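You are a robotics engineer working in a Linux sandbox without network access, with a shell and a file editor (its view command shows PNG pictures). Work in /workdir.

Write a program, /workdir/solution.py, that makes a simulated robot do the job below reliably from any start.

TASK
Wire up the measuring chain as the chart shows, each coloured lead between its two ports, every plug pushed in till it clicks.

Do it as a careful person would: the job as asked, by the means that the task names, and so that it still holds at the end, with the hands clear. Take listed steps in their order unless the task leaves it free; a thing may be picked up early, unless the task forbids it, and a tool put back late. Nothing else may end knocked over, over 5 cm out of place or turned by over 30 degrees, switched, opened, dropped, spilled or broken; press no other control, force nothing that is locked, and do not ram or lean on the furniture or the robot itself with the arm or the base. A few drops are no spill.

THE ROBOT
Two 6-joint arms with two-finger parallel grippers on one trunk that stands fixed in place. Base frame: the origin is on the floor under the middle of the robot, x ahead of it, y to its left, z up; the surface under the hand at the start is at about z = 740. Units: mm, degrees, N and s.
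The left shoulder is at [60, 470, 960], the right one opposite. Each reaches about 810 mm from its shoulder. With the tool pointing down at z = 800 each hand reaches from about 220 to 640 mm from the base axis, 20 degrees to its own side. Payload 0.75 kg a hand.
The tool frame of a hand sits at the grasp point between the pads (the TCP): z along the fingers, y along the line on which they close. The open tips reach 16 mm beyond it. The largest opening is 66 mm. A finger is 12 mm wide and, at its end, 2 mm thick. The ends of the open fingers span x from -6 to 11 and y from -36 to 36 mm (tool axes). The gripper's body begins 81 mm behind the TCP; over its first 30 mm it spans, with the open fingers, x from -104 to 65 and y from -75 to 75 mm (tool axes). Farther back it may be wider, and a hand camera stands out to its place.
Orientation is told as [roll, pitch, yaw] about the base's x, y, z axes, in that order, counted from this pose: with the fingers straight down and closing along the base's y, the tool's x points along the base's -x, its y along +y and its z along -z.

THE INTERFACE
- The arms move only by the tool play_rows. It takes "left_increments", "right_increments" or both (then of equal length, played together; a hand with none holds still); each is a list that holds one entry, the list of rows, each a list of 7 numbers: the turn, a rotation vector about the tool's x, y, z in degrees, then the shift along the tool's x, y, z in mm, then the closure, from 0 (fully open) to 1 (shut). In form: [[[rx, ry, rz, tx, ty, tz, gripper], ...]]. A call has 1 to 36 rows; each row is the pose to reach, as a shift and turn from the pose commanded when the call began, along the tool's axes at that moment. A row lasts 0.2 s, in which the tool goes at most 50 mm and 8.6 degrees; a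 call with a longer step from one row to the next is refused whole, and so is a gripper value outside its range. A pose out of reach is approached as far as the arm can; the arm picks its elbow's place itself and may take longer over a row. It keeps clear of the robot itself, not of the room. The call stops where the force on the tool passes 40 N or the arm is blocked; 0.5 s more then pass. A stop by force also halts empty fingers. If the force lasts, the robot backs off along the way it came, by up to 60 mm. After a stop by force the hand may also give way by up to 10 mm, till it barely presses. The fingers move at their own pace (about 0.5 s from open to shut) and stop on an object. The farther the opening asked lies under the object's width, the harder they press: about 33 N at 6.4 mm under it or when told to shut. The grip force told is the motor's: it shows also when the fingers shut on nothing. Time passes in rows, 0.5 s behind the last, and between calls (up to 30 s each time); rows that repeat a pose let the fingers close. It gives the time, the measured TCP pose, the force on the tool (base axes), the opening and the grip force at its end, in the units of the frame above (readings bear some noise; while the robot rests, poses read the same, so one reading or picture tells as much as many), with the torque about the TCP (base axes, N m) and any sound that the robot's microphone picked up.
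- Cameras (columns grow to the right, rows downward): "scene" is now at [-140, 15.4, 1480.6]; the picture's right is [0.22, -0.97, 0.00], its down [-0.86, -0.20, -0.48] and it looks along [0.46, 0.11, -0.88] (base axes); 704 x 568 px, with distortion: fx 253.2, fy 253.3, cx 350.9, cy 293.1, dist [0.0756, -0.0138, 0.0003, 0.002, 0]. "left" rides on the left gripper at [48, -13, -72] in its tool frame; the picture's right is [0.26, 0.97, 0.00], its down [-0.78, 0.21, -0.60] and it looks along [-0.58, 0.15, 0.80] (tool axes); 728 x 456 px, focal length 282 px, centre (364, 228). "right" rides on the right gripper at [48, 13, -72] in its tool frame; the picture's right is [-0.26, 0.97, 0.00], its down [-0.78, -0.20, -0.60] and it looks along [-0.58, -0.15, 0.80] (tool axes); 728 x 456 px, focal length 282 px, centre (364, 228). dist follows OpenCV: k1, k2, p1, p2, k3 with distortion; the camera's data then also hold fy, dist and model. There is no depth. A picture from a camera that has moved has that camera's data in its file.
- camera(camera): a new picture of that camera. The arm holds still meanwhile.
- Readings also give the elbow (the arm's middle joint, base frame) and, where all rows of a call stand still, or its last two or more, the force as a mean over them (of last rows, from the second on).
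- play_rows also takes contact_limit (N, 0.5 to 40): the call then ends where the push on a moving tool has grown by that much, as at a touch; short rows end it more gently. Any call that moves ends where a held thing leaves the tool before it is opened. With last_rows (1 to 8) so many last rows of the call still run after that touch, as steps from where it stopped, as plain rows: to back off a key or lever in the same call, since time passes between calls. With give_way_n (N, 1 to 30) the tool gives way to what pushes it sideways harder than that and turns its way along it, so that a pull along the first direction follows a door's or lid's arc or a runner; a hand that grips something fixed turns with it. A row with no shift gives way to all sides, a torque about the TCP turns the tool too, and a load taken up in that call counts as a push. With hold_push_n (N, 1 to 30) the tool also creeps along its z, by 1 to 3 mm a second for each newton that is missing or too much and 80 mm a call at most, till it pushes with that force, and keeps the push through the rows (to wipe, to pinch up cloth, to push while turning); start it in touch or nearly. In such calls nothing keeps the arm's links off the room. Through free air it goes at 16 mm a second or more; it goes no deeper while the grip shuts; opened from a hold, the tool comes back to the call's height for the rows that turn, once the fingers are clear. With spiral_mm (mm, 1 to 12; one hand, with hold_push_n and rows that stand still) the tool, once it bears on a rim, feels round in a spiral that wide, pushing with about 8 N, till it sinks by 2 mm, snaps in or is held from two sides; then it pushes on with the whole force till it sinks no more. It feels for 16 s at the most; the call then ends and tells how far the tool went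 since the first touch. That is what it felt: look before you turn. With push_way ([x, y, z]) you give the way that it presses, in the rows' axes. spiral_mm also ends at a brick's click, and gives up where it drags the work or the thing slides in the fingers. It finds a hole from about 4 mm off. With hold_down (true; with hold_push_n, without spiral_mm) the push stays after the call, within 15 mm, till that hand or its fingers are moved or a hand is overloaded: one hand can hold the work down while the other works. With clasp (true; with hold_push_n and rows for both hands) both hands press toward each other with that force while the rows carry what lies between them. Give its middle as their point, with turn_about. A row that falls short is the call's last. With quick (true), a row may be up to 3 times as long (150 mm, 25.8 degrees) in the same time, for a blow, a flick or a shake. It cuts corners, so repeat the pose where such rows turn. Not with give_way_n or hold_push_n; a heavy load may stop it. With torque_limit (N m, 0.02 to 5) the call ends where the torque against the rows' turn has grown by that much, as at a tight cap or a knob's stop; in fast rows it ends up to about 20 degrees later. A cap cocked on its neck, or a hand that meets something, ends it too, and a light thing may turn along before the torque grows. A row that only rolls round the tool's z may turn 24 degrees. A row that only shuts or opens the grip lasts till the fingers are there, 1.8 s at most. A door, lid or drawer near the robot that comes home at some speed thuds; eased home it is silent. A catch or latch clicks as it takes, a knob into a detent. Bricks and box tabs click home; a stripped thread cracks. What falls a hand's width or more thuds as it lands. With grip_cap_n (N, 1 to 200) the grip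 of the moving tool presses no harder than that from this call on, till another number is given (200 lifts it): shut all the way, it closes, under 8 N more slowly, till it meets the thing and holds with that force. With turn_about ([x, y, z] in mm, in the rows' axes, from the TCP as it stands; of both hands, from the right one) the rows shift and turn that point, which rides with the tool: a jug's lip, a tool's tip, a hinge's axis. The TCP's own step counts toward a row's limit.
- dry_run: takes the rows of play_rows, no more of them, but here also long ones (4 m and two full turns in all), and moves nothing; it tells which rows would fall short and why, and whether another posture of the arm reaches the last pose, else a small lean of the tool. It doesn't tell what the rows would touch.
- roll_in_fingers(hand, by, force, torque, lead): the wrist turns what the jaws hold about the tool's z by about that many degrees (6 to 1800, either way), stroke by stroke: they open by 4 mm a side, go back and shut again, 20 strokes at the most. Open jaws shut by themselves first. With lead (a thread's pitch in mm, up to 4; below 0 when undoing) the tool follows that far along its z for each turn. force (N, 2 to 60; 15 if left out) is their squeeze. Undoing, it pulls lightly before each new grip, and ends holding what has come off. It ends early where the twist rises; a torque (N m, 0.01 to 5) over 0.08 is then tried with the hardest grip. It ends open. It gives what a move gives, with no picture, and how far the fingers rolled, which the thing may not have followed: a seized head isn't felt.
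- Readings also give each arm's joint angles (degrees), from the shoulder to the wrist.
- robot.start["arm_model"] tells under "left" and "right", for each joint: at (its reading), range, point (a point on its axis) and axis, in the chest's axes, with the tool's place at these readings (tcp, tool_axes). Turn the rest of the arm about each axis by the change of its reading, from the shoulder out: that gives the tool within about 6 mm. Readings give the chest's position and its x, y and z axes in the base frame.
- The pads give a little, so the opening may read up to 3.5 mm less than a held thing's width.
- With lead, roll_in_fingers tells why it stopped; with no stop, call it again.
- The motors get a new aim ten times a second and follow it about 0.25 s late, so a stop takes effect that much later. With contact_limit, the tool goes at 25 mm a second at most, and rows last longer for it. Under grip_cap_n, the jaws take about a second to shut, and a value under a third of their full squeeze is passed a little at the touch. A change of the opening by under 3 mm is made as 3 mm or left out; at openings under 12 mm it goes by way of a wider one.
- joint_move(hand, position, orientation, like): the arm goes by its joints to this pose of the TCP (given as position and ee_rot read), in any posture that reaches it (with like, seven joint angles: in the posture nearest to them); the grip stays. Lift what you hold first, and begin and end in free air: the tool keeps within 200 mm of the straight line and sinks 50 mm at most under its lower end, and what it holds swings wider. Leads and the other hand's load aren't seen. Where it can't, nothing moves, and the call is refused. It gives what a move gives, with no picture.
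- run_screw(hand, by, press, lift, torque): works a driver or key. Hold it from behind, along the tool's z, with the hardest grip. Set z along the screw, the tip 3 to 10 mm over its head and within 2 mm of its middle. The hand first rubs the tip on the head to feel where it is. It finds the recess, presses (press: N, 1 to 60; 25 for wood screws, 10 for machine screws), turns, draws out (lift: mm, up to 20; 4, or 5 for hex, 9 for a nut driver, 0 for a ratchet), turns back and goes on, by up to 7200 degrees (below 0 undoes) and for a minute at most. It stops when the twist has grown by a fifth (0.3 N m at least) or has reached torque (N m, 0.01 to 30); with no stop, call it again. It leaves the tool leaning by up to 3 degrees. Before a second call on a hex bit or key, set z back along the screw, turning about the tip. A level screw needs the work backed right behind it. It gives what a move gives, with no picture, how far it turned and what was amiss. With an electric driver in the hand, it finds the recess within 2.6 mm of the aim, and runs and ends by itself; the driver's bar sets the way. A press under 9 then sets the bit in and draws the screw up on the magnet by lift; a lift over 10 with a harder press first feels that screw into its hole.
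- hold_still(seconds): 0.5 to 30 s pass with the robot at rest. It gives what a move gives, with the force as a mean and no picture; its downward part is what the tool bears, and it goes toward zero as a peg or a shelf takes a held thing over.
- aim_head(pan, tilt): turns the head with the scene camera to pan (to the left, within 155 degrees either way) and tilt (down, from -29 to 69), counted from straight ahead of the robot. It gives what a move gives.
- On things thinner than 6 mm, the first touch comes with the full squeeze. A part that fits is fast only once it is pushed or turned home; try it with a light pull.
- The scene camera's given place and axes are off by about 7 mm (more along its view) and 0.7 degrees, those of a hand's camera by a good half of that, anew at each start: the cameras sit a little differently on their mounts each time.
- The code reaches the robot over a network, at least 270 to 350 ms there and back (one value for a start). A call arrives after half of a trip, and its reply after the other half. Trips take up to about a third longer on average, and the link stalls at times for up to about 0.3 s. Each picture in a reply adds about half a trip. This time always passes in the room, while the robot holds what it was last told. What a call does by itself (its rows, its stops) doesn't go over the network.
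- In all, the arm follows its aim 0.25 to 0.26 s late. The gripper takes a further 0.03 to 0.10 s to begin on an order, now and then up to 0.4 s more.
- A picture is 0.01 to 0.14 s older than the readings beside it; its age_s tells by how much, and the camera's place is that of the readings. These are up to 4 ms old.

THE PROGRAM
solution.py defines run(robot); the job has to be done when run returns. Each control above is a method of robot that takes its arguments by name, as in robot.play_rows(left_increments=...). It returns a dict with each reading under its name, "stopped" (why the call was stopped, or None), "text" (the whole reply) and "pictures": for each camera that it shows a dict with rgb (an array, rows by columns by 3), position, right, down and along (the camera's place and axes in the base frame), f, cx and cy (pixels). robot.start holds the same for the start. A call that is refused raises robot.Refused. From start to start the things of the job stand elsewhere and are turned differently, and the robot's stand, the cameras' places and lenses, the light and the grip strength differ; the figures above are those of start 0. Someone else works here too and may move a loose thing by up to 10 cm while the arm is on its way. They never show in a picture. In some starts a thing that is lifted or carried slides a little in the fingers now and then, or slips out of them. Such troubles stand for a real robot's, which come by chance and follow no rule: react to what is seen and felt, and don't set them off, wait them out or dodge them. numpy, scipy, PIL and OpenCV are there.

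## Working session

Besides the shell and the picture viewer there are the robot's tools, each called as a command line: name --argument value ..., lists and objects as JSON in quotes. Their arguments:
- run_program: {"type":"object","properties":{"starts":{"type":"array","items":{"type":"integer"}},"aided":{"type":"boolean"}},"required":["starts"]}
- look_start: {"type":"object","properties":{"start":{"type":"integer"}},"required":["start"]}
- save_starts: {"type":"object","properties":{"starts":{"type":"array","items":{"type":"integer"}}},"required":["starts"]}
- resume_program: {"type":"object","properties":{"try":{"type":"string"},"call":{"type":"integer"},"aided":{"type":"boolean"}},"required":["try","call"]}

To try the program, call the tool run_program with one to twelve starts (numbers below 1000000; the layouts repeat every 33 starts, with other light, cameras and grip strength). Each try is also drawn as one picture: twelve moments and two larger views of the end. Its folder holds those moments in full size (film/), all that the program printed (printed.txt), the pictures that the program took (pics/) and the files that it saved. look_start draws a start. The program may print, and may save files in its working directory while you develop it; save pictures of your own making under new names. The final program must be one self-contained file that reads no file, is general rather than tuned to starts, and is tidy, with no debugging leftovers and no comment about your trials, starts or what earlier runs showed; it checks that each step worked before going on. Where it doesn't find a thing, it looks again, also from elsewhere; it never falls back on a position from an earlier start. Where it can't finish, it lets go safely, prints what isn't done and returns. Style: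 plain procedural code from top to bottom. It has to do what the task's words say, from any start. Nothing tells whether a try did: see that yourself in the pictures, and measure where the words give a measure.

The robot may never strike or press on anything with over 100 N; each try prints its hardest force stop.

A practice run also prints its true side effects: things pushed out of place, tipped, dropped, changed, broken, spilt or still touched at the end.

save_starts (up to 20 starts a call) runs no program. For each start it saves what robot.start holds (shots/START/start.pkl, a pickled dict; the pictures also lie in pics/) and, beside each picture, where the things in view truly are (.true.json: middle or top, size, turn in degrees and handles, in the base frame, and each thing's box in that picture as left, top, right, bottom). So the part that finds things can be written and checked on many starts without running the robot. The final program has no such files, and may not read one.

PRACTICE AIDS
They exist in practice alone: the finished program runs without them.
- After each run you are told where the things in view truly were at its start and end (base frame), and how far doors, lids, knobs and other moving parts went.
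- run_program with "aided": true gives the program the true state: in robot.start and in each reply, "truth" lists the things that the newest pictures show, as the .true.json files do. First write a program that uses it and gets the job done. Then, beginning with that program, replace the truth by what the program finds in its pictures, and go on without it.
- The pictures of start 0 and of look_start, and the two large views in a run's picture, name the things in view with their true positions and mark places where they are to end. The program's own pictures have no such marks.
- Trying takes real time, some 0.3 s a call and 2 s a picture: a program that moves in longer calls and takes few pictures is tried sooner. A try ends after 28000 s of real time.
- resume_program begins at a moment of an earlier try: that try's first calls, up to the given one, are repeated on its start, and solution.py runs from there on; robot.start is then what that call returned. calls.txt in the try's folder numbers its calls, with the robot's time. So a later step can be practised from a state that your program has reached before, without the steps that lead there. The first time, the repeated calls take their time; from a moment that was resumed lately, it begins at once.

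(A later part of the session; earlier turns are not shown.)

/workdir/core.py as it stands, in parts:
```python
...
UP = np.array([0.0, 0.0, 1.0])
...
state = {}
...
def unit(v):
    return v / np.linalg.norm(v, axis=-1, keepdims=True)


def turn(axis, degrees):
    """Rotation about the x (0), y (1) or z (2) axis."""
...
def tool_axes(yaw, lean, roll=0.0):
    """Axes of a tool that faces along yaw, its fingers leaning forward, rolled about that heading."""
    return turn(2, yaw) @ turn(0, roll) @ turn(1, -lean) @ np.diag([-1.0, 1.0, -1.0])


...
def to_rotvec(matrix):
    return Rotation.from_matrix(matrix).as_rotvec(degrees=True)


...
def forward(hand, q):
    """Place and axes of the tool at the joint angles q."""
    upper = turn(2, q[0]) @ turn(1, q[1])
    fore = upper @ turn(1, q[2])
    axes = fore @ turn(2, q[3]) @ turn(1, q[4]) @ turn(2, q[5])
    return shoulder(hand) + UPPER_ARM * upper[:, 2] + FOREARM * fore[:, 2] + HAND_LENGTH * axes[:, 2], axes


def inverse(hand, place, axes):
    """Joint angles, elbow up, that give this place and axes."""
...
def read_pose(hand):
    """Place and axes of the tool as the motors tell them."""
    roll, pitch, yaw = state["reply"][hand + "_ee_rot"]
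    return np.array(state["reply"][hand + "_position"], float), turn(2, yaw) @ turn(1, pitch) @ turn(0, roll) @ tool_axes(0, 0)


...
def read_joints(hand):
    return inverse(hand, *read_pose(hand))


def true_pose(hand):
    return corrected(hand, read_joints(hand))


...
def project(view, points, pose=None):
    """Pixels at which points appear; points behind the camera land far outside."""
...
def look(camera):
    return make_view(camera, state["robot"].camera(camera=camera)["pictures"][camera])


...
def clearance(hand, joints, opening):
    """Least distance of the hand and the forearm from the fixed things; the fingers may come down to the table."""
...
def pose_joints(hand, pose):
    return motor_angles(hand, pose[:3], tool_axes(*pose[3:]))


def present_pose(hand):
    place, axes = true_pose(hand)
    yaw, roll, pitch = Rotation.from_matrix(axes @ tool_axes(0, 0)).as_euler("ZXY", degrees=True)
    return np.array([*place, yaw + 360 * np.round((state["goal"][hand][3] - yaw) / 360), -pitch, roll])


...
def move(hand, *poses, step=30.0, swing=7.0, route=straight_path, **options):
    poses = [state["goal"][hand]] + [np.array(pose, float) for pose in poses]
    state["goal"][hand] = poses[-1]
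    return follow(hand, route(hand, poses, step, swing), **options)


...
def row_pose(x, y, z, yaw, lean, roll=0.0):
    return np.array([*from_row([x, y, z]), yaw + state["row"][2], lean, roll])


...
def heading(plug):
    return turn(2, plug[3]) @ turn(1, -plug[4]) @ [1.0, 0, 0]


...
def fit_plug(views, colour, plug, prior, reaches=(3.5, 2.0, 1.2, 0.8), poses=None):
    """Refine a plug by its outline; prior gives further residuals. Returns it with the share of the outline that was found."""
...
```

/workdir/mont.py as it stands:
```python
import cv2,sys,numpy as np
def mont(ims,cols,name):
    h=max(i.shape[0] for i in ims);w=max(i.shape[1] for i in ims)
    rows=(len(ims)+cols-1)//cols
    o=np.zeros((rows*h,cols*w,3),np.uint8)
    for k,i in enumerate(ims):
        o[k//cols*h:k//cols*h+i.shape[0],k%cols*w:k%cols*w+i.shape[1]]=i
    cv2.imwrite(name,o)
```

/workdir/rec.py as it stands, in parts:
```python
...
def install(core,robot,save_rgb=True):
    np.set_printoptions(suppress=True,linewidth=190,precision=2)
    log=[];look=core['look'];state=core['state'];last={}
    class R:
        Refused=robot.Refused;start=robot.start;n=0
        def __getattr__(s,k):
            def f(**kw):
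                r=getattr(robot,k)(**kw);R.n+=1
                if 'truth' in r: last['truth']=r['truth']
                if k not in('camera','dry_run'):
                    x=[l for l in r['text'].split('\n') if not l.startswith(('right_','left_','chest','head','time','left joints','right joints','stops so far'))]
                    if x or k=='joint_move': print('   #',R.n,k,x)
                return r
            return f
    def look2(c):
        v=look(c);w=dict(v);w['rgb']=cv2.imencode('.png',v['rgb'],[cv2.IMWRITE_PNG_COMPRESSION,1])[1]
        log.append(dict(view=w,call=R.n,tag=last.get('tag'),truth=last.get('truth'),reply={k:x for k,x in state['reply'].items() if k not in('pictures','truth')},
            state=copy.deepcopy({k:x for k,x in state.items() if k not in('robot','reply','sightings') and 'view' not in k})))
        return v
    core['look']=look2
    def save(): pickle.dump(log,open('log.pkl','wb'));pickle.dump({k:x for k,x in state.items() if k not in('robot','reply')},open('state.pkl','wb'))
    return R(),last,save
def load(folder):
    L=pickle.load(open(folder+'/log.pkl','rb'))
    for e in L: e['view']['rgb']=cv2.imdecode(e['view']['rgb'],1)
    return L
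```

View /workdir/v/a.png

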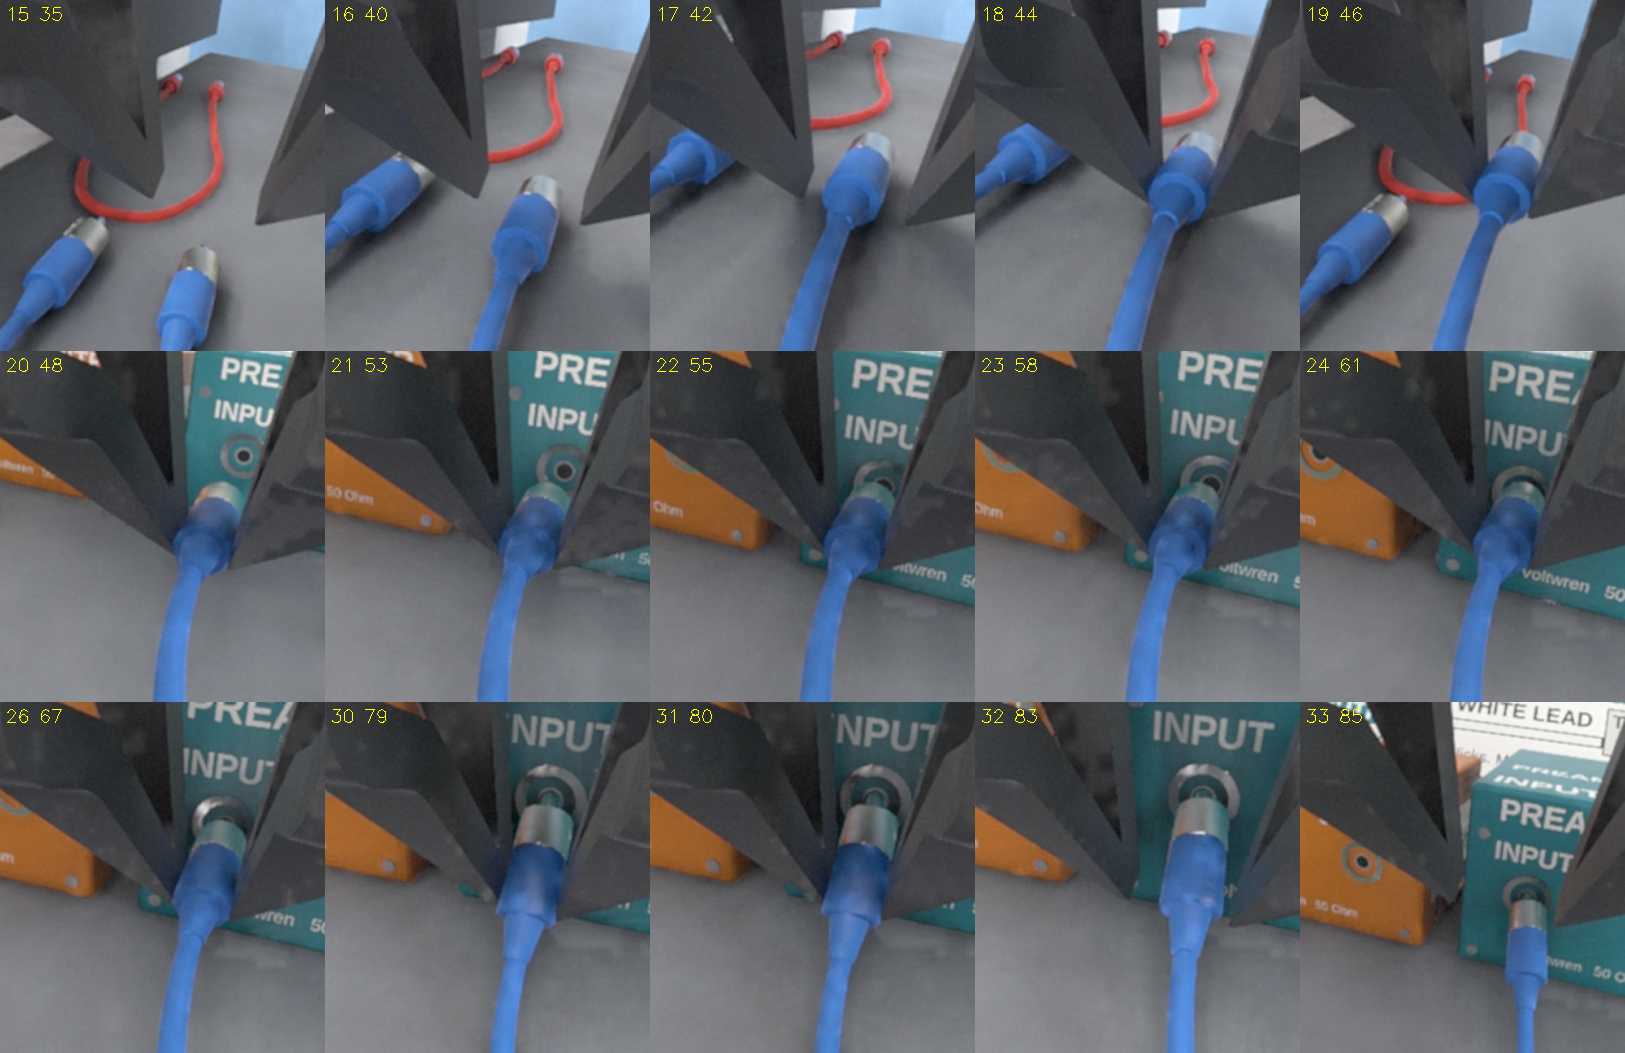

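```bash
cd /workdir && cat > t6.py <<'E'
import rec
from core import *
np.set_printoptions(suppress=True,linewidth=190,precision=2)
def jac(h,q):
    p,a=forward(h,q);J=[]
    for i in range(6):
        p2,a2=forward(h,q+np.eye(6)[i]*1e-3);J.append(np.r_[(p2-p)/1000,np.radians(to_rotvec(a2@a.T))]/np.radians(1e-3))
    return np.array(J).T
D=[];T=[]
for e in rec.load('runs/012_start0')[1:]:
    state.update(e['state']);r=state['reply']=e['reply'];h='left'
    q=read_joints(h);d=inverse(h,*state['aim'][h])-q
    t=-jac(h,q).T@np.r_[r.get('left_mean force',r['left_force']),r['left_wrist_torque']];D.append(d);T.append(t)
    print(e['call'],q.round(0),d,t)
D=np.radians(D);T=np.array(T)
for i in range(6):
    c=np.polyfit(D[:,i],T[:,i],1);print(i,c,np.std(np.polyval(c,D[:,i])-T[:,i]))
E
python3 t6.py
```

```text
6 [ -63.    4.  148.  101.   38. -144.] [-0.38  0.38  0.62  0.08 -0.14 -0.24] [-0.08  0.87  1.23 -0.3  -0.55 -0.03]
8 [ -67.   14.  113.   45.   53. -105.] [-0.21  0.48 -0.48 -0.36 -0.15  0.55] [-0.77 -0.35 -2.22  0.41 -1.06  0.01]
10 [ -77.   31.  113.   79.   46. -131.] [-0.3   0.39  0.48  0.03 -0.51 -0.21] [ 0.06  1.01  0.93 -0.37 -0.24 -0.08]
12 [-65.  32. 105.  34.  35. -37.] [ 0.2   0.41 -0.44 -0.66 -0.04  0.83] [-0.17 -0.42 -1.98  0.31 -0.97  0.05]
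14 [-61.  46.  71.  13.  74. -41.] [ 0.25  0.3  -0.31 -0.09 -0.08 -0.42] [ 0.   -0.63 -2.53  0.22 -1.54 -0.07]
16 [ -61.   35.  101.   71.   32. -112.] [ 0.28 -1.    0.88  0.73 -0.39 -1.11] [ 0.79 -0.71  1.62 -0.3   0.9  -0.01]
18 [ -55.   39.   95.   31.   33. -134.] [ 0.42  0.35 -0.09 -0.18 -0.53 -0.05] [-0.27 -0.16 -2.16  0.1  -1.08 -0.11]
20 [ -63.   41.   77.   23.  101. -123.] [-0.33  0.27 -0.05 -0.06 -0.06  0.25] [-0.68 -0.07 -1.8   0.13 -1.06  0.1 ]
22 [-42.  20. 103.  -4.  55. -91.] [ 0.35 -0.47  0.53  0.13 -0.18  0.27] [0.18 0.03 2.19 0.17 1.31 0.04]
24 [ -54.   35.  102.   47.   67. -111.] [-0.23  0.63 -0.24  0.34  0.13 -0.3 ] [-0.72  0.06 -1.57  0.37 -0.95 -0.01]
26 [-40.  26. 118.  42.  30. -51.] [ 0.46 -0.42  0.48  0.15  0.06  0.23] [ 0.66 -0.46  1.55 -0.07  0.96  0.03]
28 [ -22.    2.  145. -130.   22.  115.] [ 0.39 -0.49  0.39  0.44 -0.63 -0.04] [-0.29 -0.08  1.43  0.22 -0.12  0.03]
30 [ -0.  -0. 135.  -4.  14.  -5.] [-0.35 -0.47 -0.69  4.   -0.07 -3.64] [-0.03 -1.27 -1.65 -0.07 -0.62 -0.06]
33 [-56.  23.  74.  -4.  81. -59.] [-0.21  0.45 -0.61  0.06  0.09 -0.34] [ 0.09 -0.82 -2.57 -0.03 -1.48 -0.03]
35 [ -64.   61.   55.    8.   92. -162.] [-0.1   0.34  0.62 -0.39 -0.02 -0.37] [-0.04  1.06  0.93 -0.18  0.15 -0.1 ]
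40 [ -64.   64.   55.    7.   90. -164.] [-0.38 -1.17  0.79 -0.1  -0.43 -0.08] [-0.01 -0.5   0.62 -0.09  0.88 -0.  ]
42 [ -64.   66.   54.    7.   88. -164.] [-0.3   0.09  0.29 -0.18 -0.67 -0.08] [-0.24 -0.62 -2.96  0.08 -2.21 -0.11]
44 [ -64.   66.   54.    7.   88. -164.] [-0.18  0.05  0.41 -0.09 -0.66  0.01] [-0.02  1.3  -0.48 -0.03 -1.26 -0.12]
46 [ -64.   62.   55.    7.   92. -164.] [ 0.39 -1.39  0.82 -0.33 -0.11  0.4 ] [0.39 0.17 2.64 0.1  2.26 0.04]
48 [-67.  59.  61.  34.  53. -93.] [ 0.2   0.2   0.64 -0.06 -0.13 -0.17] [ 0.24  1.34  1.21 -0.21  0.37 -0.02]
53 [-64.  62.  55.  33.  53. -88.] [-0.24 -1.46  0.63 -0.13 -0.41 -0.19] [ 0.73 -0.38  2.36 -0.17  2.04  0.  ]
55 [-63.  63.  54.  32.  53. -87.] [ 0.26  0.12 -0.13 -0.02 -0.45  0.3 ] [-0.65 -0.67 -2.8   0.31 -2.06  0.03]
58 [-62.  64.  53.  32.  54. -86.] [ 0.27 -0.14  0.5   0.15 -0.64 -0.02] [-0.51 -0.38 -1.98  0.29 -1.44  0.08]
61 [-62.  64.  52.  31.  54. -85.] [ 0.89  0.27 -0.2   0.13 -0.62  0.36] [ 0.59  0.91 -1.91  0.45 -1.98  0.09]
64 [-62.  65.  51.  31.  54. -85.] [ 1.39  0.26 -0.74  0.22 -0.84  0.74] [ 0.71 -0.42 -4.45  0.93 -3.48  0.19]
67 [-62.  65.  50.  30.  55. -83.] [ 1.77 -0.07 -0.82  0.77 -1.35  0.55] [ 1.3  -1.55 -5.88  1.45 -4.23  0.26]
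70 [-62.  66.  48.  29.  56. -82.] [ 2.03 -1.19 -0.96  1.92 -1.91  0.08] [ 1.73 -4.48 -7.53  1.97 -4.42  0.31]
73 [-61.  67.  47.  28.  56. -81.] [ 2.25 -1.17 -1.22  2.09 -2.03  0.35] [ 1.76 -6.29 -9.29  2.31 -5.24  0.29]
76 [-61.  68.  46.  28.  56. -81.] [ 2.31 -0.6  -1.33  1.93 -1.78  0.68] [ 1.42 -4.77 -8.83  2.29 -5.61  0.43]
79 [-61.  68.  45.  27.  57. -79.] [ 2.64 -1.72 -1.78  2.57 -2.38  0.37] [  2.25  -9.28 -11.82   2.9   -6.27   0.31]
80 [-61.  68.  45.  27.  57. -79.] [ 2.64 -1.72 -1.78  2.57 -2.38  0.37] [  2.25  -9.28 -11.82   2.9   -6.27   0.31]
83 [-61.  68.  45.  27.  58. -79.] [-0.19  0.2   0.71  0.1  -0.34 -0.22] [ 0.14  1.72  1.48 -0.24  0.54  0.07]
85 [-64.  58.  56.  30.  57. -85.] [-0.25 -1.27  0.64  0.29 -0.15 -0.68] [ 0.87 -0.04  2.58 -0.2   2.21 -0.05]
87 [-56.  42.  89.  21.  20. -42.] [ 0.27 -1.    0.59 -0.29 -0.37  0.53] [ 0.64 -0.81  1.65  0.05  0.97  0.05]
88 [-56.  42.  89.  21.  20. -42.] [ 0.27 -1.    0.59 -0.29 -0.37  0.53] [ 0.64 -0.81  1.65  0.05  0.97  0.05]
0 [41.71  0.03] 0.4313924881655478
1 [127.7   -0.32] 2.0372658545231914
2 [283.48  -1.6 ] 1.3142950938657156
3 [33.55  0.19] 0.6757249427499458
4 [161.35   0.49] 1.2637089507634334
5 [4.5  0.06] 0.12526277388956908
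```

```bash
cd /workdir && cat >> t6.py <<'E'
print()
S=[]
for f in('runs/012_start0','runs/011_start0'):
  for e in rec.load(f)[1:]:
    state.update(e['state']);r=state['reply']=e['reply'];h='left'
    if 'left_mean force' not in r: continue
    q=read_joints(h);d=np.radians(inverse(h,*state['aim'][h])-q)
    S.append((jac(h,q),d,np.array(r['left_mean force']),np.array(r['left_wrist_torque']),q))
def pred(x,mode):
    out=[]
    for J,d,F,M,q in S:
        tau=-x[:6]*d
        tau[1]+=x[7]*J[2,1];tau[2]+=x[8]*J[2,2];tau[4]+=x[9]*J[2,4]
        if mode==1: w=np.linalg.lstsq(J[:3].T,tau,rcond=None)[0]
        if mode==2:
            A=J.T*[1,1,1,x[6],x[6],x[6]];w=np.linalg.solve(A.T@A+x[10]**2*np.eye(6),A.T@tau)[:3]
        if mode==3: w=np.linalg.solve(J[:3,:3].T,tau[:3])
        out.append(w-F)
    return np.ravel(out)
for mode in(1,2,3):
    r=least_squares(pred,[43,265,227,10,37,10,.1,0,0,0,.03],args=(mode,),loss='soft_l1');print(mode,r.x,np.std(r.fun),np.median(np.abs(r.fun)))
E
python3 t6.py | tail -3
```

```text
4 [161.35   0.49] 1.2637089507634334
5 [4.5  0.06] 0.12526277388956908
Traceback (most recent call last):
  File "/workdir/t6.py", line 21, in <module>
    for e in rec.load(f)[1:]:
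             ~~~~~~~~^^^
  File "/workdir/rec.py", line 26, in load
    L=pickle.load(open(folder+'/log.pkl','rb'))
                  ~~~~^^^^^^^^^^^^^^^^^^^^^^^^
FileNotFoundError: [Errno 2] No such file or directory: 'runs/011_start0/log.pkl'
```

```bash
cd /workdir && sed -i "s/for f in('runs\/012_start0','runs\/011_start0')/for f in('runs\/012_start0',)/" t6.py && python3 t6.py | tail -3
```

```text
1 [ 43.28 107.8  254.51  90.57 147.11 804.62 747.32  -0.49  -4.82   8.89   0.03] 2.597187025694769 1.4041482826622098
2 [ 59.59 112.87 234.16  13.55  17.05  31.26   0.     1.08  -4.82  -3.03   0.  ] 3.057541300248997 1.5763794839537928
3 [   52.44    56.52   198.79 -1548.47  -369.37    10.       0.1     -0.54    -5.81     0.       0.03] 3.5947400308847604 1.8769582071608195
```

```bash
cd /workdir && cat >> rec.py <<'E'
def resume(core,robot,folder,call):
    e=[e for e in load('/workdir/runs/'+folder) if e['call']==call][0]
    st=core['state'];st.clear();st.update(e['state']);st.update(robot=robot,reply=e['reply'],sightings=[]);return e
E
cat > solution.py <<'E'
import sys; sys.path.insert(0,'/workdir')
import core,rec
from core import *
def run(robot):
    robot,last,save=rec.install(vars(core),robot)
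    rec.resume(vars(core),robot,'012_start0',55)
    h='left';p0=present_pose(h)
    def show():
        r=state['reply'];core.look(h)
        print(present_pose(h)-p0,r[h+'_force'],r[h+'_wrist_torque'],r[h+'_width'],r['time'],[(t['centre'],t['tilt']) for t in last['truth'] if t['name']=='blue coaxial plug' and t['centre'][0]>250])
    p,a=read_pose(h);way=true_pose(h)[1].T@turn(2,state['row'][2])[:,0]
    show()
    for k in range(2):
        state['reply']=robot.play_rows(left_increments=[[[0,0,0,0,0,0,1.]]*5],hold_push_n=20,spiral_mm=3,push_way=way.tolist())
        show()
    state['reply']=robot.play_rows(left_increments=[[[0,0,0,0,0,0,.55]]*3]);show()
    save()
    print('.'*3000)
E
```

```text
(no output)
```

resume_program --try "012_start0" --call 55 --aided true

```text
start 0: the program ran to its end; ended at 147 s after 7 calls; force stops 0; side effects: none; picture: runs/013_start0/film.png
truly, at the start (base frame, mm): red coaxial lead middle [231.0, 223.0, 743.0]; red coaxial plug middle [236.0, 349.0, 747.0], turned 98.0 degrees; yellow coaxial lead middle [303.0, -257.0, 743.0]; yellow coaxial plug middle [247.0, -156.0, 747.0], turned 48.0 degrees; yellow coaxial plug middle [290.0, -144.0, 747.0], turned -174.0 degrees; green coaxial lead middle [397.0, 210.0, 743.0]; green coaxial plug middle [374.0, 365.0, 747.0], turned 169.0 degrees; green coaxial plug middle [418.0, 367.0, 747.0], turned 83.0 degrees; blue coaxial lead middle [267.0, -16.0, 743.0]; blue coaxial plug middle [240.0, 95.0, 747.0], turned 129.0 degrees; blue coaxial plug middle [284.0, 97.0, 747.0], turned 152.0 degrees; white coaxial lead middle [399.0, -216.0, 743.0]; white coaxial plug middle [354.0, -99.0, 747.0], turned 160.0 degrees; white coaxial plug middle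 [390.0, -90.0, 747.0], turned 35.0 degrees; wiring chart middle [685.0, 26.0, 898.0], turned -84.0 degrees
truly, at the end (base frame, mm): red coaxial lead middle [231.0, 223.0, 743.0]; red coaxial plug middle [236.0, 349.0, 747.0], turned 98.0 degrees; yellow coaxial lead middle [303.0, -257.0, 743.0]; yellow coaxial plug middle [247.0, -156.0, 747.0], turned 48.0 degrees; yellow coaxial plug middle [290.0, -144.0, 747.0], turned -174.0 degrees; green coaxial lead middle [397.0, 210.0, 743.0]; blue coaxial lead middle [279.0, -34.0, 754.0]; blue coaxial plug middle [238.0, 98.0, 748.0], turned -3.0 degrees; blue coaxial plug middle [429.0, -18.0, 781.0], turned -82.0 degrees; white coaxial lead middle [399.0, -216.0, 743.0]; white coaxial plug middle [354.0, -99.0, 747.0], turned 160.0 degrees; white coaxial plug middle [390.0, -90.0, 747.0], turned 35.0 degrees; wiring chart middle [685.0, 26.0, 898.0], turned -84.0 degrees; filament spool middle [330.0, -880.0, 961.0], turned -180.0 degrees
..........................................................................................................................................................................................................................................................................................................................................................................................................................................................................................................................................................................................................................................................................................................................................................................................................................................................................................................................................................................................................................................................................................................................................................................................................................................................................................................................................................................................................................................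.........................................................................................................................................................................................................................................................................................................................................................................................................................................................................................................................................................................................................................................................................................................................................................................................................................................................................................................................................................................................................................................................................................................................................................
```

```bash
cd /workdir && ls runs | tail -2; cut -c1-450 runs/013*/printed.txt | grep -v '^\.\.\.'
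```

```text
012_start0
013_start0
[0. 0. 0. 0. 0. 0.] [-5.3, 8.9, 1.3] [0.01, -0.06, 0.04] 13.3 118.0 [([415.0, -18.0, 781.0], 90)]
   # 2 play_rows ['the left tool went since the first touch: [8.0, 1.9, -0.4]']
[14.9   0.84 -1.37 -3.18 -3.72  2.21] [-19.5, 10.5, -7.4] [-0.18, 0.2, -0.01] 13.7 138.0 [([426.0, -18.0, 780.0], 95)]
   # 4 play_rows ['the left tool went since the first touch: [4.1, -0.4, 1.4]', 'heard: snap', 'stopped in row 5 (left hand): it sank and bears again, or is held from two sides; the commanded pose is now the measured one']
[18.99 -0.74  0.85 -3.34 -4.24  2.14] [3.3, -7.2, 2.7] [0.12, 0.02, 0.14] 13.7 143.9 [([429.0, -18.0, 781.0], 91)]
[18.95 -1.08  0.33 -3.45 -4.14  1.97] [3.2, -2.7, -1.1] [0.01, 0.05, -0.05] 29.6 146.3 [([429.0, -18.0, 781.0], 91)]
```

```bash
cd /workdir && python3 - <<'E'
s=open('rec.py').read()
s=s.replace("    core['look']=look2\n","""    core['look']=look2
    play=core['play'];moves=[]
    def play2(hand,aims,*a,**k):
        r=play(hand,aims,*a,**k)
        moves.append(dict(hand=hand,call=R.n,tag=last.get('tag'),aim=core['inverse'](hand,*state['aim'][hand]),q=core['read_joints'](hand),goal=state['goal'][hand].copy(),stop=r,errors=state['errors'][hand].copy(),
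            reply={k:x for k,x in state['reply'].items() if k.startswith(hand+'_') or k in('time','heard')}))
        return r
    core['play']=play2
""").replace("def save(): ","def save(): pickle.dump(moves,open('moves.pkl','wb'));")
open('rec.py','w').write(s)
E
cat > solution.py <<'E'
import sys; sys.path.insert(0,'/workdir')
import core,rec
from core import *
K=np.array([43,265,265,50,140,30.])
def jac(h,q):
    p,a=forward(h,q);p=p+a@[3.4,0,16]
    return np.array([(lambda pa:pa[0]+pa[1]@[3.4,0,16]-p)(forward(h,q+np.eye(6)[i]*1e-3))/1000/np.radians(1e-3) for i in range(6)]).T
def run(robot):
    robot,last,save=rec.install(vars(core),robot)
    rec.resume(vars(core),robot,'012_start0',33)
    h='left';rng=np.random.default_rng(0)
    for x,y,yaw,lean in((-110,480,0,30),(-110,440,60,10),(-100,20,-20,40)):
        last['tag']='free'
        g=row_pose(x,y,22,yaw,lean);up=np.array([0,0,1.,0,0,0])
        print(clearance(h,pose_joints(h,g),0),pose_joints(h,g))
        move(h,g+150*up,g+30*up,closure=1,route=joint_path)
        for k in range(8):
            move(h,g+30*up+rng.normal(size=6)*[8,8,4,3,3,3],step=5,rest=4)
        move(h,g+10*up);move(h,g-6*up,step=3)
        last['tag']='press'
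        q0=read_joints(h)
        for F in([0,0,-8],[0,0,-16],[0,0,-25],[8,0,-25],[-8,0,-25],[0,8,-25],[0,-8,-25],[0,0,-25],[0,0,-10]):
            a=inverse(h,*state['aim'][h]);b=q0+np.degrees(jac(h,q0).T@F/K)
            st=core.play(h,[forward(h,a+(b-a)*min(1,k/6)) for k in range(1,11)])
            r=state['reply'];print(F,st,r[h+'_mean force'] if not st else '',r[h+'_wrist_torque'],read_joints(h)-q0,b-read_joints(h),read_pose(h)[0]-forward(h,q0)[0])
        last['tag']='free'
        move(h,g+150*up)
    save()
    print('.'*3000)
E
```

```text
(no output)
```

resume_program --try "012_start0" --call 33 --aided true

```text
start 0: the program ran to its end; ended at 263 s after 66 calls; force stops 0; side effects: none; picture: runs/014_start0/film.png
truly, at the start (base frame, mm): red coaxial lead middle [231.0, 223.0, 743.0]; red coaxial plug middle [236.0, 349.0, 747.0], turned 98.0 degrees; yellow coaxial lead middle [303.0, -257.0, 743.0]; yellow coaxial plug middle [247.0, -156.0, 747.0], turned 48.0 degrees; yellow coaxial plug middle [290.0, -144.0, 747.0], turned -174.0 degrees; green coaxial lead middle [397.0, 210.0, 743.0]; green coaxial plug middle [374.0, 365.0, 747.0], turned 169.0 degrees; green coaxial plug middle [418.0, 367.0, 747.0], turned 83.0 degrees; blue coaxial lead middle [267.0, -16.0, 743.0]; blue coaxial plug middle [240.0, 95.0, 747.0], turned 129.0 degrees; blue coaxial plug middle [284.0, 97.0, 747.0], turned 152.0 degrees; white coaxial lead middle [399.0, -216.0, 743.0]; white coaxial plug middle [354.0, -99.0, 747.0], turned 160.0 degrees; white coaxial plug middle [390.0, -90.0, 747.0], turned 35.0 degrees; wiring chart middle [685.0, 26.0, 898.0], turned -84.0 degrees
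truly, at the end (base frame, mm): red coaxial lead middle [231.0, 223.0, 743.0]; red coaxial plug middle [193.0, 343.0, 747.0], turned 33.0 degrees; red coaxial plug middle [236.0, 349.0, 747.0], turned 98.0 degrees; yellow coaxial lead middle [303.0, -257.0, 743.0]; yellow coaxial plug middle [247.0, -156.0, 747.0], turned 48.0 degrees; yellow coaxial plug middle [290.0, -144.0, 747.0], turned -174.0 degrees; green coaxial lead middle [397.0, 210.0, 743.0]; green coaxial plug middle [374.0, 365.0, 747.0], turned 169.0 degrees; green coaxial plug middle [418.0, 367.0, 747.0], turned 83.0 degrees; blue coaxial lead middle [267.0, -16.0, 743.0]; blue coaxial plug middle [240.0, 95.0, 747.0], turned 129.0 degrees; blue coaxial plug middle [284.0, 97.0, 747.0], turned 152.0 degrees; white coaxial lead middle [399.0, -216.0, 743.0]; white coaxial plug middle [354.0, -99.0, 747.0], turned 160.0 degrees; white coaxial plug middle [390.0, -90.0, 747.0], turned 35.0 degrees; wiring chart middle [685.0, 26.0, 898.0], turned -84.0 degrees
..........................................................................................................................................................................................................................................................................................................................................................................................................................................................................................................................................................................................................................................................................................................................................................................................................................................................................................................................................................................................................................................................................................................................................................................................................................................................................................................................................................................................................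.........................................................................................................................................................................................................................................................................................................................................................................................................................................................................................................................................................................................................................................................................................................................................................................................................................................................................................................................................................................................................................................................................................................................................................................................
```

```bash
cd /workdir && cut -c1-250 runs/014*/printed.txt | grep -v '^\.\.\.'
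```

```text
35.31793068761749 [  12.1    26.44  146.71 -171.37   23.06  174.93]
   # 9 play_rows ['left hand out of reach, approached as far as the arm can: row 1 (row 1: joint 4, 6 at its end (1 is at the shoulder); short by 5.0 mm and 2.0 degrees)']
   # 10 joint_move []
   # 11 play_rows ['left hand out of reach, approached as far as the arm can: row 3 (row 3: joint 4, 6 at its end (1 is at the shoulder); short by 5.0 mm and 2.0 degrees)']
   # 12 joint_move []
[0, 0, -8] None [-2.43, 0.3, 15.79] [-0.08, 0.13, 0.01] [ 0.12  0.02  0.17  0.16  0.4  -0.11] [-0.12  0.45  0.06 -0.15 -0.73  0.11] [-0.3  0.1  0.2]
[0, 0, -16] None [0.58, -0.19, 18.05] [0.05, 0.1, 0.03] [ 0.21 -0.07  0.05  0.5   0.01 -0.45] [-0.21  1.01  0.39 -0.48 -0.67  0.46] [-0.3  0.2  0.2]
[0, 0, -25] None [-0.24, 0.48, 28.8] [-0.01, 0.19, -0.02] [ 0.38  0.1   0.14  0.69  0.47 -0.54] [-0.38  1.37  0.55 -0.66 -1.52  0.55] [-0.3  0.5  0. ]
[8, 0, -25] None [-9.43, 0.54, 30.84] [-0.06, 0.25, 0.0] [-0.18  0.08  0.08 -0.76  0.25  0.2 ] [-0.3   1.02 -0.22  0.85 -0.67 -0.2 ] [-0.1  0.1 -0.1]
[-8, 0, -25] None [6.12, -1.46, 30.18] [0.02, 0.14, 0.06] [ 0.52  0.11  0.12  0.89  0.35 -0.42] [-0.04  1.73  1.4  -0.9  -2.02  0.44] [-0.6  0.9 -0.2]
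[0, 8, -25] None [-0.59, -12.89, 25.5] [-0.17, -0.23, -0.01] [ 0.49  0.12  0.1   0.74  0.34 -0.4 ] [ 2.38  1.28  0.42 -1.48 -1.34  0.46] [-0.5  1.  -0.2]
[0, -8, -25] None [-3.34, 13.09, 32.78] [0.26, 0.27, -0.06] [ 0.27  0.14  0.13  0.55  0.48 -0.33] [-3.13  1.42  0.74  0.26 -1.56  0.29] [-0.2  0.2 -0.1]
[0, 0, -25] None [-2.08, 0.17, 24.76] [0.01, -0.24, -0.05] [ 0.36  0.12  0.06  0.71  0.3  -0.41] [-0.36  1.35  0.63 -0.68 -1.34  0.41] [-0.2  0.5 -0.2]
[0, 0, -10] None [-2.83, -0.49, 15.7] [-0.03, -0.16, 0.01] [ 0.2  -0.03  0.03  0.49  0.02 -0.45] [-0.2   0.62  0.25 -0.48 -0.44  0.45] [-0.2  0.2  0.1]
36.314933825870646 [ -7.22  25.84 130.36  21.87  20.56 -95.45]
[0, 0, -8] None [-0.37, 0.11, 14.84] [-0.12, 0.04, -0.04] [ 0.12 -0.02  0.06 -0.21 -0.19  0.41] [-0.12  0.47  0.15  0.13  0.19 -0.41] [-0.   0.1 -0.1]
[0, 0, -16] None [-1.37, 0.28, 20.28] [-0.04, -0.01, -0.06] [ 0.22 -0.01  0.02 -0.54 -0.16  0.72] [-0.22  0.92  0.42  0.37  0.17 -0.72] [ 0.1  0.2 -0.1]
[0, 0, -25] None [0.04, 0.0, 24.99] [-0.16, 0.05, -0.01] [ 0.05  0.07 -0.01  0.06 -0.08  0.08] [-0.05  1.36  0.68 -0.34  0.1  -0.08] [ 0.1  0.2 -0.3]
[8, 0, -25] None [-7.26, -0.65, 25.16] [-0.18, 0.1, -0.07] [ 0.03  0.08 -0.02  0.06 -0.06 -0.04] [ 0.07  0.98 -0.15 -0.04 -0.55 -0.01] [ 0.1  0.1 -0.3]
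[-8, 0, -25] None [6.43, 0.27, 27.68] [-0.11, -0.14, -0.07] [ 0.11  0.1  -0.1  -0.32  0.06  0.5 ] [-0.2   1.71  1.62 -0.25  0.58 -0.45] [ 0.1  0.2 -0.3]
[0, 8, -25] None [-0.7, -12.51, 28.71] [-0.32, 0.22, -0.04] [ 0.35  0.11 -0.03 -0.47 -0.21  0.58] [ 2.49  1.38  0.81  0.8   0.57 -0.56] [ 0.3  0.8 -0.5]
[0, -8, -25] None [0.95, 11.54, 27.27] [0.18, 0.2, -0.01] [-0.24  0.1   0.03  0.64  0.05 -0.26] [-2.59  1.29  0.54 -1.52 -0.37  0.25] [-0.4 -0.3 -0.4]
[0, 0, -25] None [0.5, 0.38, 25.61] [-0.06, 0.03, -0.11] [ 0.24  0.09 -0.05 -0.58 -0.06  1.27] [-0.24  1.34  0.73  0.31  0.08 -1.27] [-0.   0.4 -0.4]
[0, 0, -10] None [-0.8, 0.04, 15.75] [-0.07, -0.04, -0.07] [ 0.31  0.04 -0.07 -0.94  0.01  1.47] [-0.31  0.53  0.34  0.83 -0.   -1.47] [-0.1  0.4 -0.2]
18.438183047417397 [ -66.18   49.93   92.59   72.34   28.35 -117.3 ]
[0, 0, -8] None [0.72, -2.19, 12.63] [-0.01, -0.27, 0.09] [-0.03  0.09 -0.13  0.16 -0.04  0.26] [ 0.03  0.78  0.59 -0.69 -0.12 -0.25] [ 0.1 -0.9 -0.1]
[0, 0, -16] None [2.34, -2.47, 16.78] [-0.02, -0.21, -0.13] [-0.05  0.1  -0.03  0.61 -0.07 -0.36] [ 0.05  1.64  0.95 -1.67 -0.25  0.37] [ 0.  -0.9 -0.2]
[0, 0, -25] None [2.26, -1.63, 23.97] [-0.09, -0.33, -0.05] [-0.05  0.14 -0.13  0.26 -0.06  0.05] [ 0.05  2.57  1.57 -1.92 -0.44 -0.04] [-0.1 -1.1 -0.4]
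[8, 0, -25] None [-13.06, -3.77, 29.78] [0.16, 0.05, 0.06] [ 0.08  0.14  0.04  0.78 -0.23 -0.92] [ 4.4   2.43  1.11 -1.88  0.14  0.95] [ 0.6 -0.3 -0.8]
[-8, 0, -25] None [15.33, -2.33, 23.13] [-0.12, -0.4, 0.0] [-0.17  0.13 -0.18  0.35  0.12 -0.64] [-4.31  2.73  1.9  -2.57 -1.02  0.64] [-0.4 -1.6  0.1]
[0, 8, -25] None [-2.78, -9.77, 27.88] [0.02, -0.32, -0.09] [-0.    0.18 -0.05  0.56 -0.11 -0.62] [ 3.1   2.88  2.15 -2.75  0.16  0.68] [ 0.2 -0.6 -0.9]
[0, -8, -25] None [6.37, 4.06, 24.14] [0.02, -0.04, 0.0] [-0.2   0.18 -0.15  0.68  0.27 -0.58] [-2.9   2.19  0.93 -1.81 -1.33  0.54] [-0.1 -1.3  0. ]
[0, 0, -25] None [1.62, -3.39, 25.86] [0.02, -0.28, 0.18] [-0.18  0.2  -0.06  0.88  0.25 -0.95] [ 0.18  2.52  1.49 -2.54 -0.76  0.96] [-0.1 -0.8 -0.4]
[0, 0, -10] None [2.78, -2.81, 11.01] [-0.03, -0.29, 0.06] [-0.04  0.09 -0.22 -0.3   0.04  0.69] [ 0.04  1.    0.79 -0.36 -0.24 -0.68] [ 0.  -0.9  0. ]
```

```bash
cd /workdir && cat > t7.py <<'E'
import pickle
from core import *
np.set_printoptions(suppress=True,linewidth=190,precision=2)
def jac(h,q):
    p,a=forward(h,q)
    return np.array([(forward(h,q+np.eye(6)[i]*1e-3)[0]-p)/1000/np.radians(1e-3) for i in range(6)]).T
M=[m for m in pickle.load(open('runs/014_start0/moves.pkl','rb')) if not m['stop']]
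h='left';D=[];T=[]
for m in M:
    J=jac(h,m['q']);F=np.array(m['reply']['left_mean force']);D.append(m['aim']-m['q']);T.append(-J.T@F)
    print(m['tag'],m['q'].round(0),D[-1],T[-1],m['q']-(inverse(h,m['goal'][:3]-m['errors'][12:],tool_axes(*m['goal'][3:]))-m['errors'][:6]) if m['tag']=='free' else '')
D=np.radians(D);T=np.array(T);P=np.array([m['tag']=='press' for m in M])
for i in range(5):
    c=np.polyfit(T[P,i],D[P,i],1);print(i,1/c[0],np.degrees(c[1]),np.degrees(np.std(np.polyval(c,T[P,i])-D[P,i])))
E
python3 t7.py | awk 'NR>22'
```

```text
free [-10.  17. 132.  17.  27. -90.] [-0.49 -0.67 -0.73  0.79 -0.04 -1.08] [-0.31 -1.12 -1.33 -0.01 -0.41  0.  ] [ 0.25 -0.45  0.41 -0.79  0.04  1.08]
free [ -5.  21. 128.  16.  29. -80.] [ 0.22 -0.21 -0.88 -0.08  0.12  0.43] [ 0.14 -0.43 -1.88  0.17 -0.84  0.  ] [ 0.06  0.57  0.37  0.08 -0.12 -0.43]
free [ -7.  20. 126.  11.  32. -80.] [-0.34 -0.96 -0.93  0.01  0.34 -0.4 ] [-0.27 -1.32 -1.13 -0.03 -0.22  0.  ] [ 0.1   0.26  0.42 -0.01 -0.34  0.4 ]
free [ -1.  18. 132.  11.  23. -78.] [ 0.22 -0.91  0.26  0.38 -0.45 -0.11] [ 0.35 -0.12  1.6   0.04  0.89  0.  ] [ 0.06 -0.05  0.19 -0.38  0.45  0.11]
free [ -6.  21. 128.  11.  34. -86.] [-0.31 -0.2  -0.71  0.14  0.17 -0.64] [-0.29 -0.42 -1.96 -0.01 -0.99  0.  ] [ 0.07  0.56  0.39 -0.14 -0.17  0.64]
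free [ -6.  21. 130.  17.  29. -86.] [ 0.08 -0.1   0.13  0.73 -0.04 -0.69] [0.28 1.02 1.16 0.   0.35 0.  ] [ 0.2   0.46  0.32 -0.73  0.04  0.69]
free [ -7.  24. 131.  19.  23. -93.] [-0.47 -0.19  0.12  0.07 -0.06 -0.42] [-0.23  1.04  1.25 -0.15  0.31  0.  ] [ 0.23  0.55  0.33 -0.07  0.06  0.42]
free [ -7.  27. 131.  23.  20. -96.] [-0.22  0.3  -0.59  0.68 -0.8  -0.97] [-0.23  2.14 -2.14  0.06 -1.53  0.  ] [-0.16  0.06  0.27 -0.68  0.8   0.97]
press [ -7.  27. 131.  23.  20. -96.] [-0.12  0.47  0.15  0.13  0.19 -0.41] [-0.03  3.86  1.67 -0.14 -0.05  0.  ] 
press [ -7.  27. 131.  22.  20. -95.] [-0.22  0.92  0.42  0.37  0.17 -0.72] [-0.06  5.09  1.87 -0.17 -0.22  0.  ] 
press [ -7.  27. 131.  23.  20. -96.] [-0.05  1.36  0.68 -0.34  0.1  -0.08] [-0.    6.63  3.13 -0.25  0.04  0.  ] 
press [ -7.  27. 131.  23.  20. -96.] [ 0.07  0.98 -0.15 -0.04 -0.55 -0.01] [ 0.23  5.22 -0.25  0.02 -1.18  0.  ] 
press [ -7.  27. 131.  22.  20. -96.] [-0.2   1.71  1.62 -0.25  0.58 -0.45] [-0.12  8.64  6.47 -0.5   1.14  0.  ] 
press [ -7.  27. 131.  22.  20. -96.] [ 2.49  1.38  0.81  0.8   0.57 -0.56] [3.34 7.79 3.98 0.49 1.11 0.  ] 
press [ -8.  27. 131.  23.  20. -96.] [-2.59  1.29  0.54 -1.52 -0.37  0.25] [-3.08  7.09  3.1  -1.   -0.96  0.  ] 
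press [ -7.  27. 131.  22.  20. -95.] [-0.24  1.34  0.73  0.31  0.08 -1.27] [-0.1   6.88  3.4  -0.29  0.1   0.  ] 
press [ -7.  27. 131.  22.  20. -95.] [-0.31  0.53  0.34  0.83 -0.   -1.47] [-0.    4.01  1.58 -0.13 -0.12  0.  ] 
free [ -7.  -0. 122.   7.  54. -77.] [-0.34 -1.12 -0.84  0.1  -0.04  0.05] [-0.11 -0.98 -1.18  0.01 -0.17  0.  ] [ 0.03  0.42  0.52 -0.1   0.04 -0.05]
free [ -67.   46.   94.   66.   29. -111.] [ 0.08 -0.2  -0.41 -0.24  0.12  0.62] [ 0.13  1.12  1.08 -0.21  0.13  0.  ] [-0.42  0.56  0.86  0.24 -0.12 -0.62]
free [ -67.   47.   94.   71.   29. -110.] [-0.22 -0.23 -1.16  0.08  0.21  0.16] [-0.62  0.61 -1.16  0.18 -0.72  0.  ] [-0.02  0.59  0.74 -0.08 -0.21 -0.16]
free [-66.  46.  91.  58.  29. -98.] [ 0.18 -1.64 -0.95  0.69  0.1  -0.71] [ 0.2  -2.23 -1.58  0.32 -0.03  0.  ] [ 0.1   0.94  0.44 -0.69 -0.1   0.71]
free [ -68.   45.   95.   66.   31. -112.] [-0.27 -1.62  0.01  0.54  0.16 -0.44] [ 0.34 -0.87  1.53 -0.26  0.87  0.  ] [ 0.03  0.5   0.44 -0.54 -0.16  0.44]
free [ -68.   48.   90.   65.   35. -109.] [ 0.27 -0.29 -1.18 -0.07  0.31  0.52] [-0.45 -0.13 -2.08  0.43 -0.91  0.  ] [ 0.01  0.65  0.86  0.07 -0.31 -0.52]
free [ -63.   45.   97.   73.   23. -113.] [ 0.19 -1.72 -0.09 -0.   -0.12  0.09] [ 0.54 -0.89  1.5  -0.2   0.75  0.  ] [ 0.09  1.02  0.54  0.    0.12 -0.09]
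free [ -66.   45.   95.   61.   27. -103.] [-0.25 -0.34 -1.13 -0.62  0.31  0.97] [-0.8   0.05 -1.91  0.25 -0.95  0.  ] [ 0.01  0.7   0.81  0.62 -0.31 -0.97]
free [ -68.   47.   94.   72.   35. -117.] [-0.26 -0.3  -0.96 -0.06  0.25  0.16] [-0.88  0.54 -1.07  0.18 -0.81  0.  ] [ 0.01  0.66  0.45  0.06 -0.25 -0.16]
free [ -69.   45.   97.   68.   33. -116.] [-0.21 -1.53 -0.23  0.11 -0.06  0.24] [ 0.39 -1.25  0.97 -0.16  0.8   0.  ] [-0.05  0.83  0.68 -0.11  0.06 -0.24]
free [ -66.   49.   94.   70.   29. -115.] [ 0.16 -0.35 -1.01  0.34 -0.1   0.05] [-0.35  0.23 -1.61  0.28 -0.68  0.  ] [ 0.12  0.71  0.69 -0.34  0.1  -0.05]
free [ -66.   50.   93.   73.   29. -118.] [-0.09  0.7  -0.99  0.65 -0.57 -0.76] [-0.46  5.8  -1.36  0.19 -2.01  0.  ] [-0.15 -0.34  0.48 -0.65  0.57  0.76]
press [ -66.   51.   93.   73.   29. -118.] [ 0.03  0.78  0.59 -0.69 -0.12 -0.25] [ 0.32  6.75  4.22 -0.86 -0.33  0.  ] 
press [ -66.   51.   93.   74.   29. -118.] [ 0.05  1.64  0.95 -1.67 -0.25  0.37] [-0.28  9.    5.66 -1.19 -0.68  0.  ] 
press [ -66.   51.   93.   73.   29. -118.] [ 0.05  2.57  1.57 -1.92 -0.44 -0.04] [-0.49 12.42  7.22 -1.53 -1.13  0.  ] 
press [ -66.   51.   93.   74.   29. -119.] [ 4.4   2.43  1.11 -1.88  0.14  0.95] [ 6.54 14.45  7.05 -1.13  0.68  0.  ] 
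press [ -67.   51.   93.   73.   29. -119.] [-4.31  2.73  1.9  -2.57 -1.02  0.64] [-5.78 13.2   9.33 -2.25 -2.49  0.  ] 
press [ -66.   51.   93.   74.   29. -119.] [ 3.1   2.88  2.15 -2.75  0.16  0.68] [ 3.94 15.48 10.39 -1.93  0.53  0.  ] 
press [ -67.   51.   93.   74.   29. -119.] [-2.9   2.19  0.93 -1.81 -1.33  0.54] [-3.82 11.77  5.83 -1.46 -2.54  0.  ] 
press [ -67.   51.   93.   74.   29. -119.] [ 0.18  2.52  1.49 -2.54 -0.76  0.96] [ 0.28 13.63  8.23 -1.72 -0.93  0.  ] 
press [ -66.   51.   93.   73.   29. -117.] [ 0.04  1.    0.79 -0.36 -0.24 -0.68] [-0.37  6.23  4.35 -0.92 -0.38  0.  ] 
free [-66.  32.  91.  43.  39. -83.] [ 0.2  -1.71 -1.01  0.5   0.02 -0.08] [ 0.01 -2.08 -1.75  0.37 -0.3   0.  ] [ 0.08  1.01  0.69 -0.5  -0.02  0.08]
0 77.53570174894801 -0.10707179820137923 0.2246897721996339
1 288.14340595173996 -0.13870754111305017 0.16461233572982148
2 283.5881097892896 -0.03527870082982276 0.146973035989334
3 49.590687920733906 -0.10093357549904623 0.5190702830184845
4 109.99357626156385 0.0177580935859544 0.1548339139415284
```

```bash
cd /workdir && cat > t8.py <<'E'
import rec
from core import *
from mont import mont
np.set_printoptions(suppress=True,linewidth=190,precision=2)
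L=rec.load('runs/012_start0');state.update(L[17]['state'])
vs=[L[k]['view'] for k in(14,15,16,17)]
p0=np.array([280.89,94.8,747.,92.95,0])
p,ql=fit_plug(vs,'blue',p0,lambda x:(x-p0)/[10,10,10,20,20]);print(p,ql)
p2,ql=fit_plug(vs[1:],'blue',p0,lambda x:(x-p0)/[10,10,10,20,20]);print(p2,ql)
ims=[];Z=7
def draw(v,p):
    c=project(v,p[None,:3])[0].round().astype(int);im=(255*(v['rgb'][...,::-1]/255.)**0.7).astype(np.uint8)
    im=cv2.resize(cv2.getRectSubPix(im,(71,101),tuple(map(float,c))),None,fx=Z,fy=Z,interpolation=cv2.INTER_CUBIC)
    w=heading(p);a=unit(np.cross(w,UP));b=np.cross(w,a);t=np.linspace(0,6.283,40)[:,None]
    for s,r in((9.5,7.5),(-9.5,7.5),(-9.5,5.2),(-20.5,3.1),(21.5,7.25),(29.5,2.5)):
        for q in project(v,p[:3]+s*w+r*(np.cos(t)*a+np.sin(t)*b)): cv2.circle(im,tuple(((q-c+[35,50]+.5)*Z-.5).round().astype(int)),1,(0,255,255),-1)
    ims.append(im[::-1,::-1].copy())
for v in vs[1:]: draw(v,p)
mont(ims,3,'v/a.png')
E
python3 t8.py
```

```text
[281.07  95.21 746.03  93.78  -2.48] 0.9924242424242424
[281.02  95.67 745.88  93.96  -3.91] 0.9696969696969697
```

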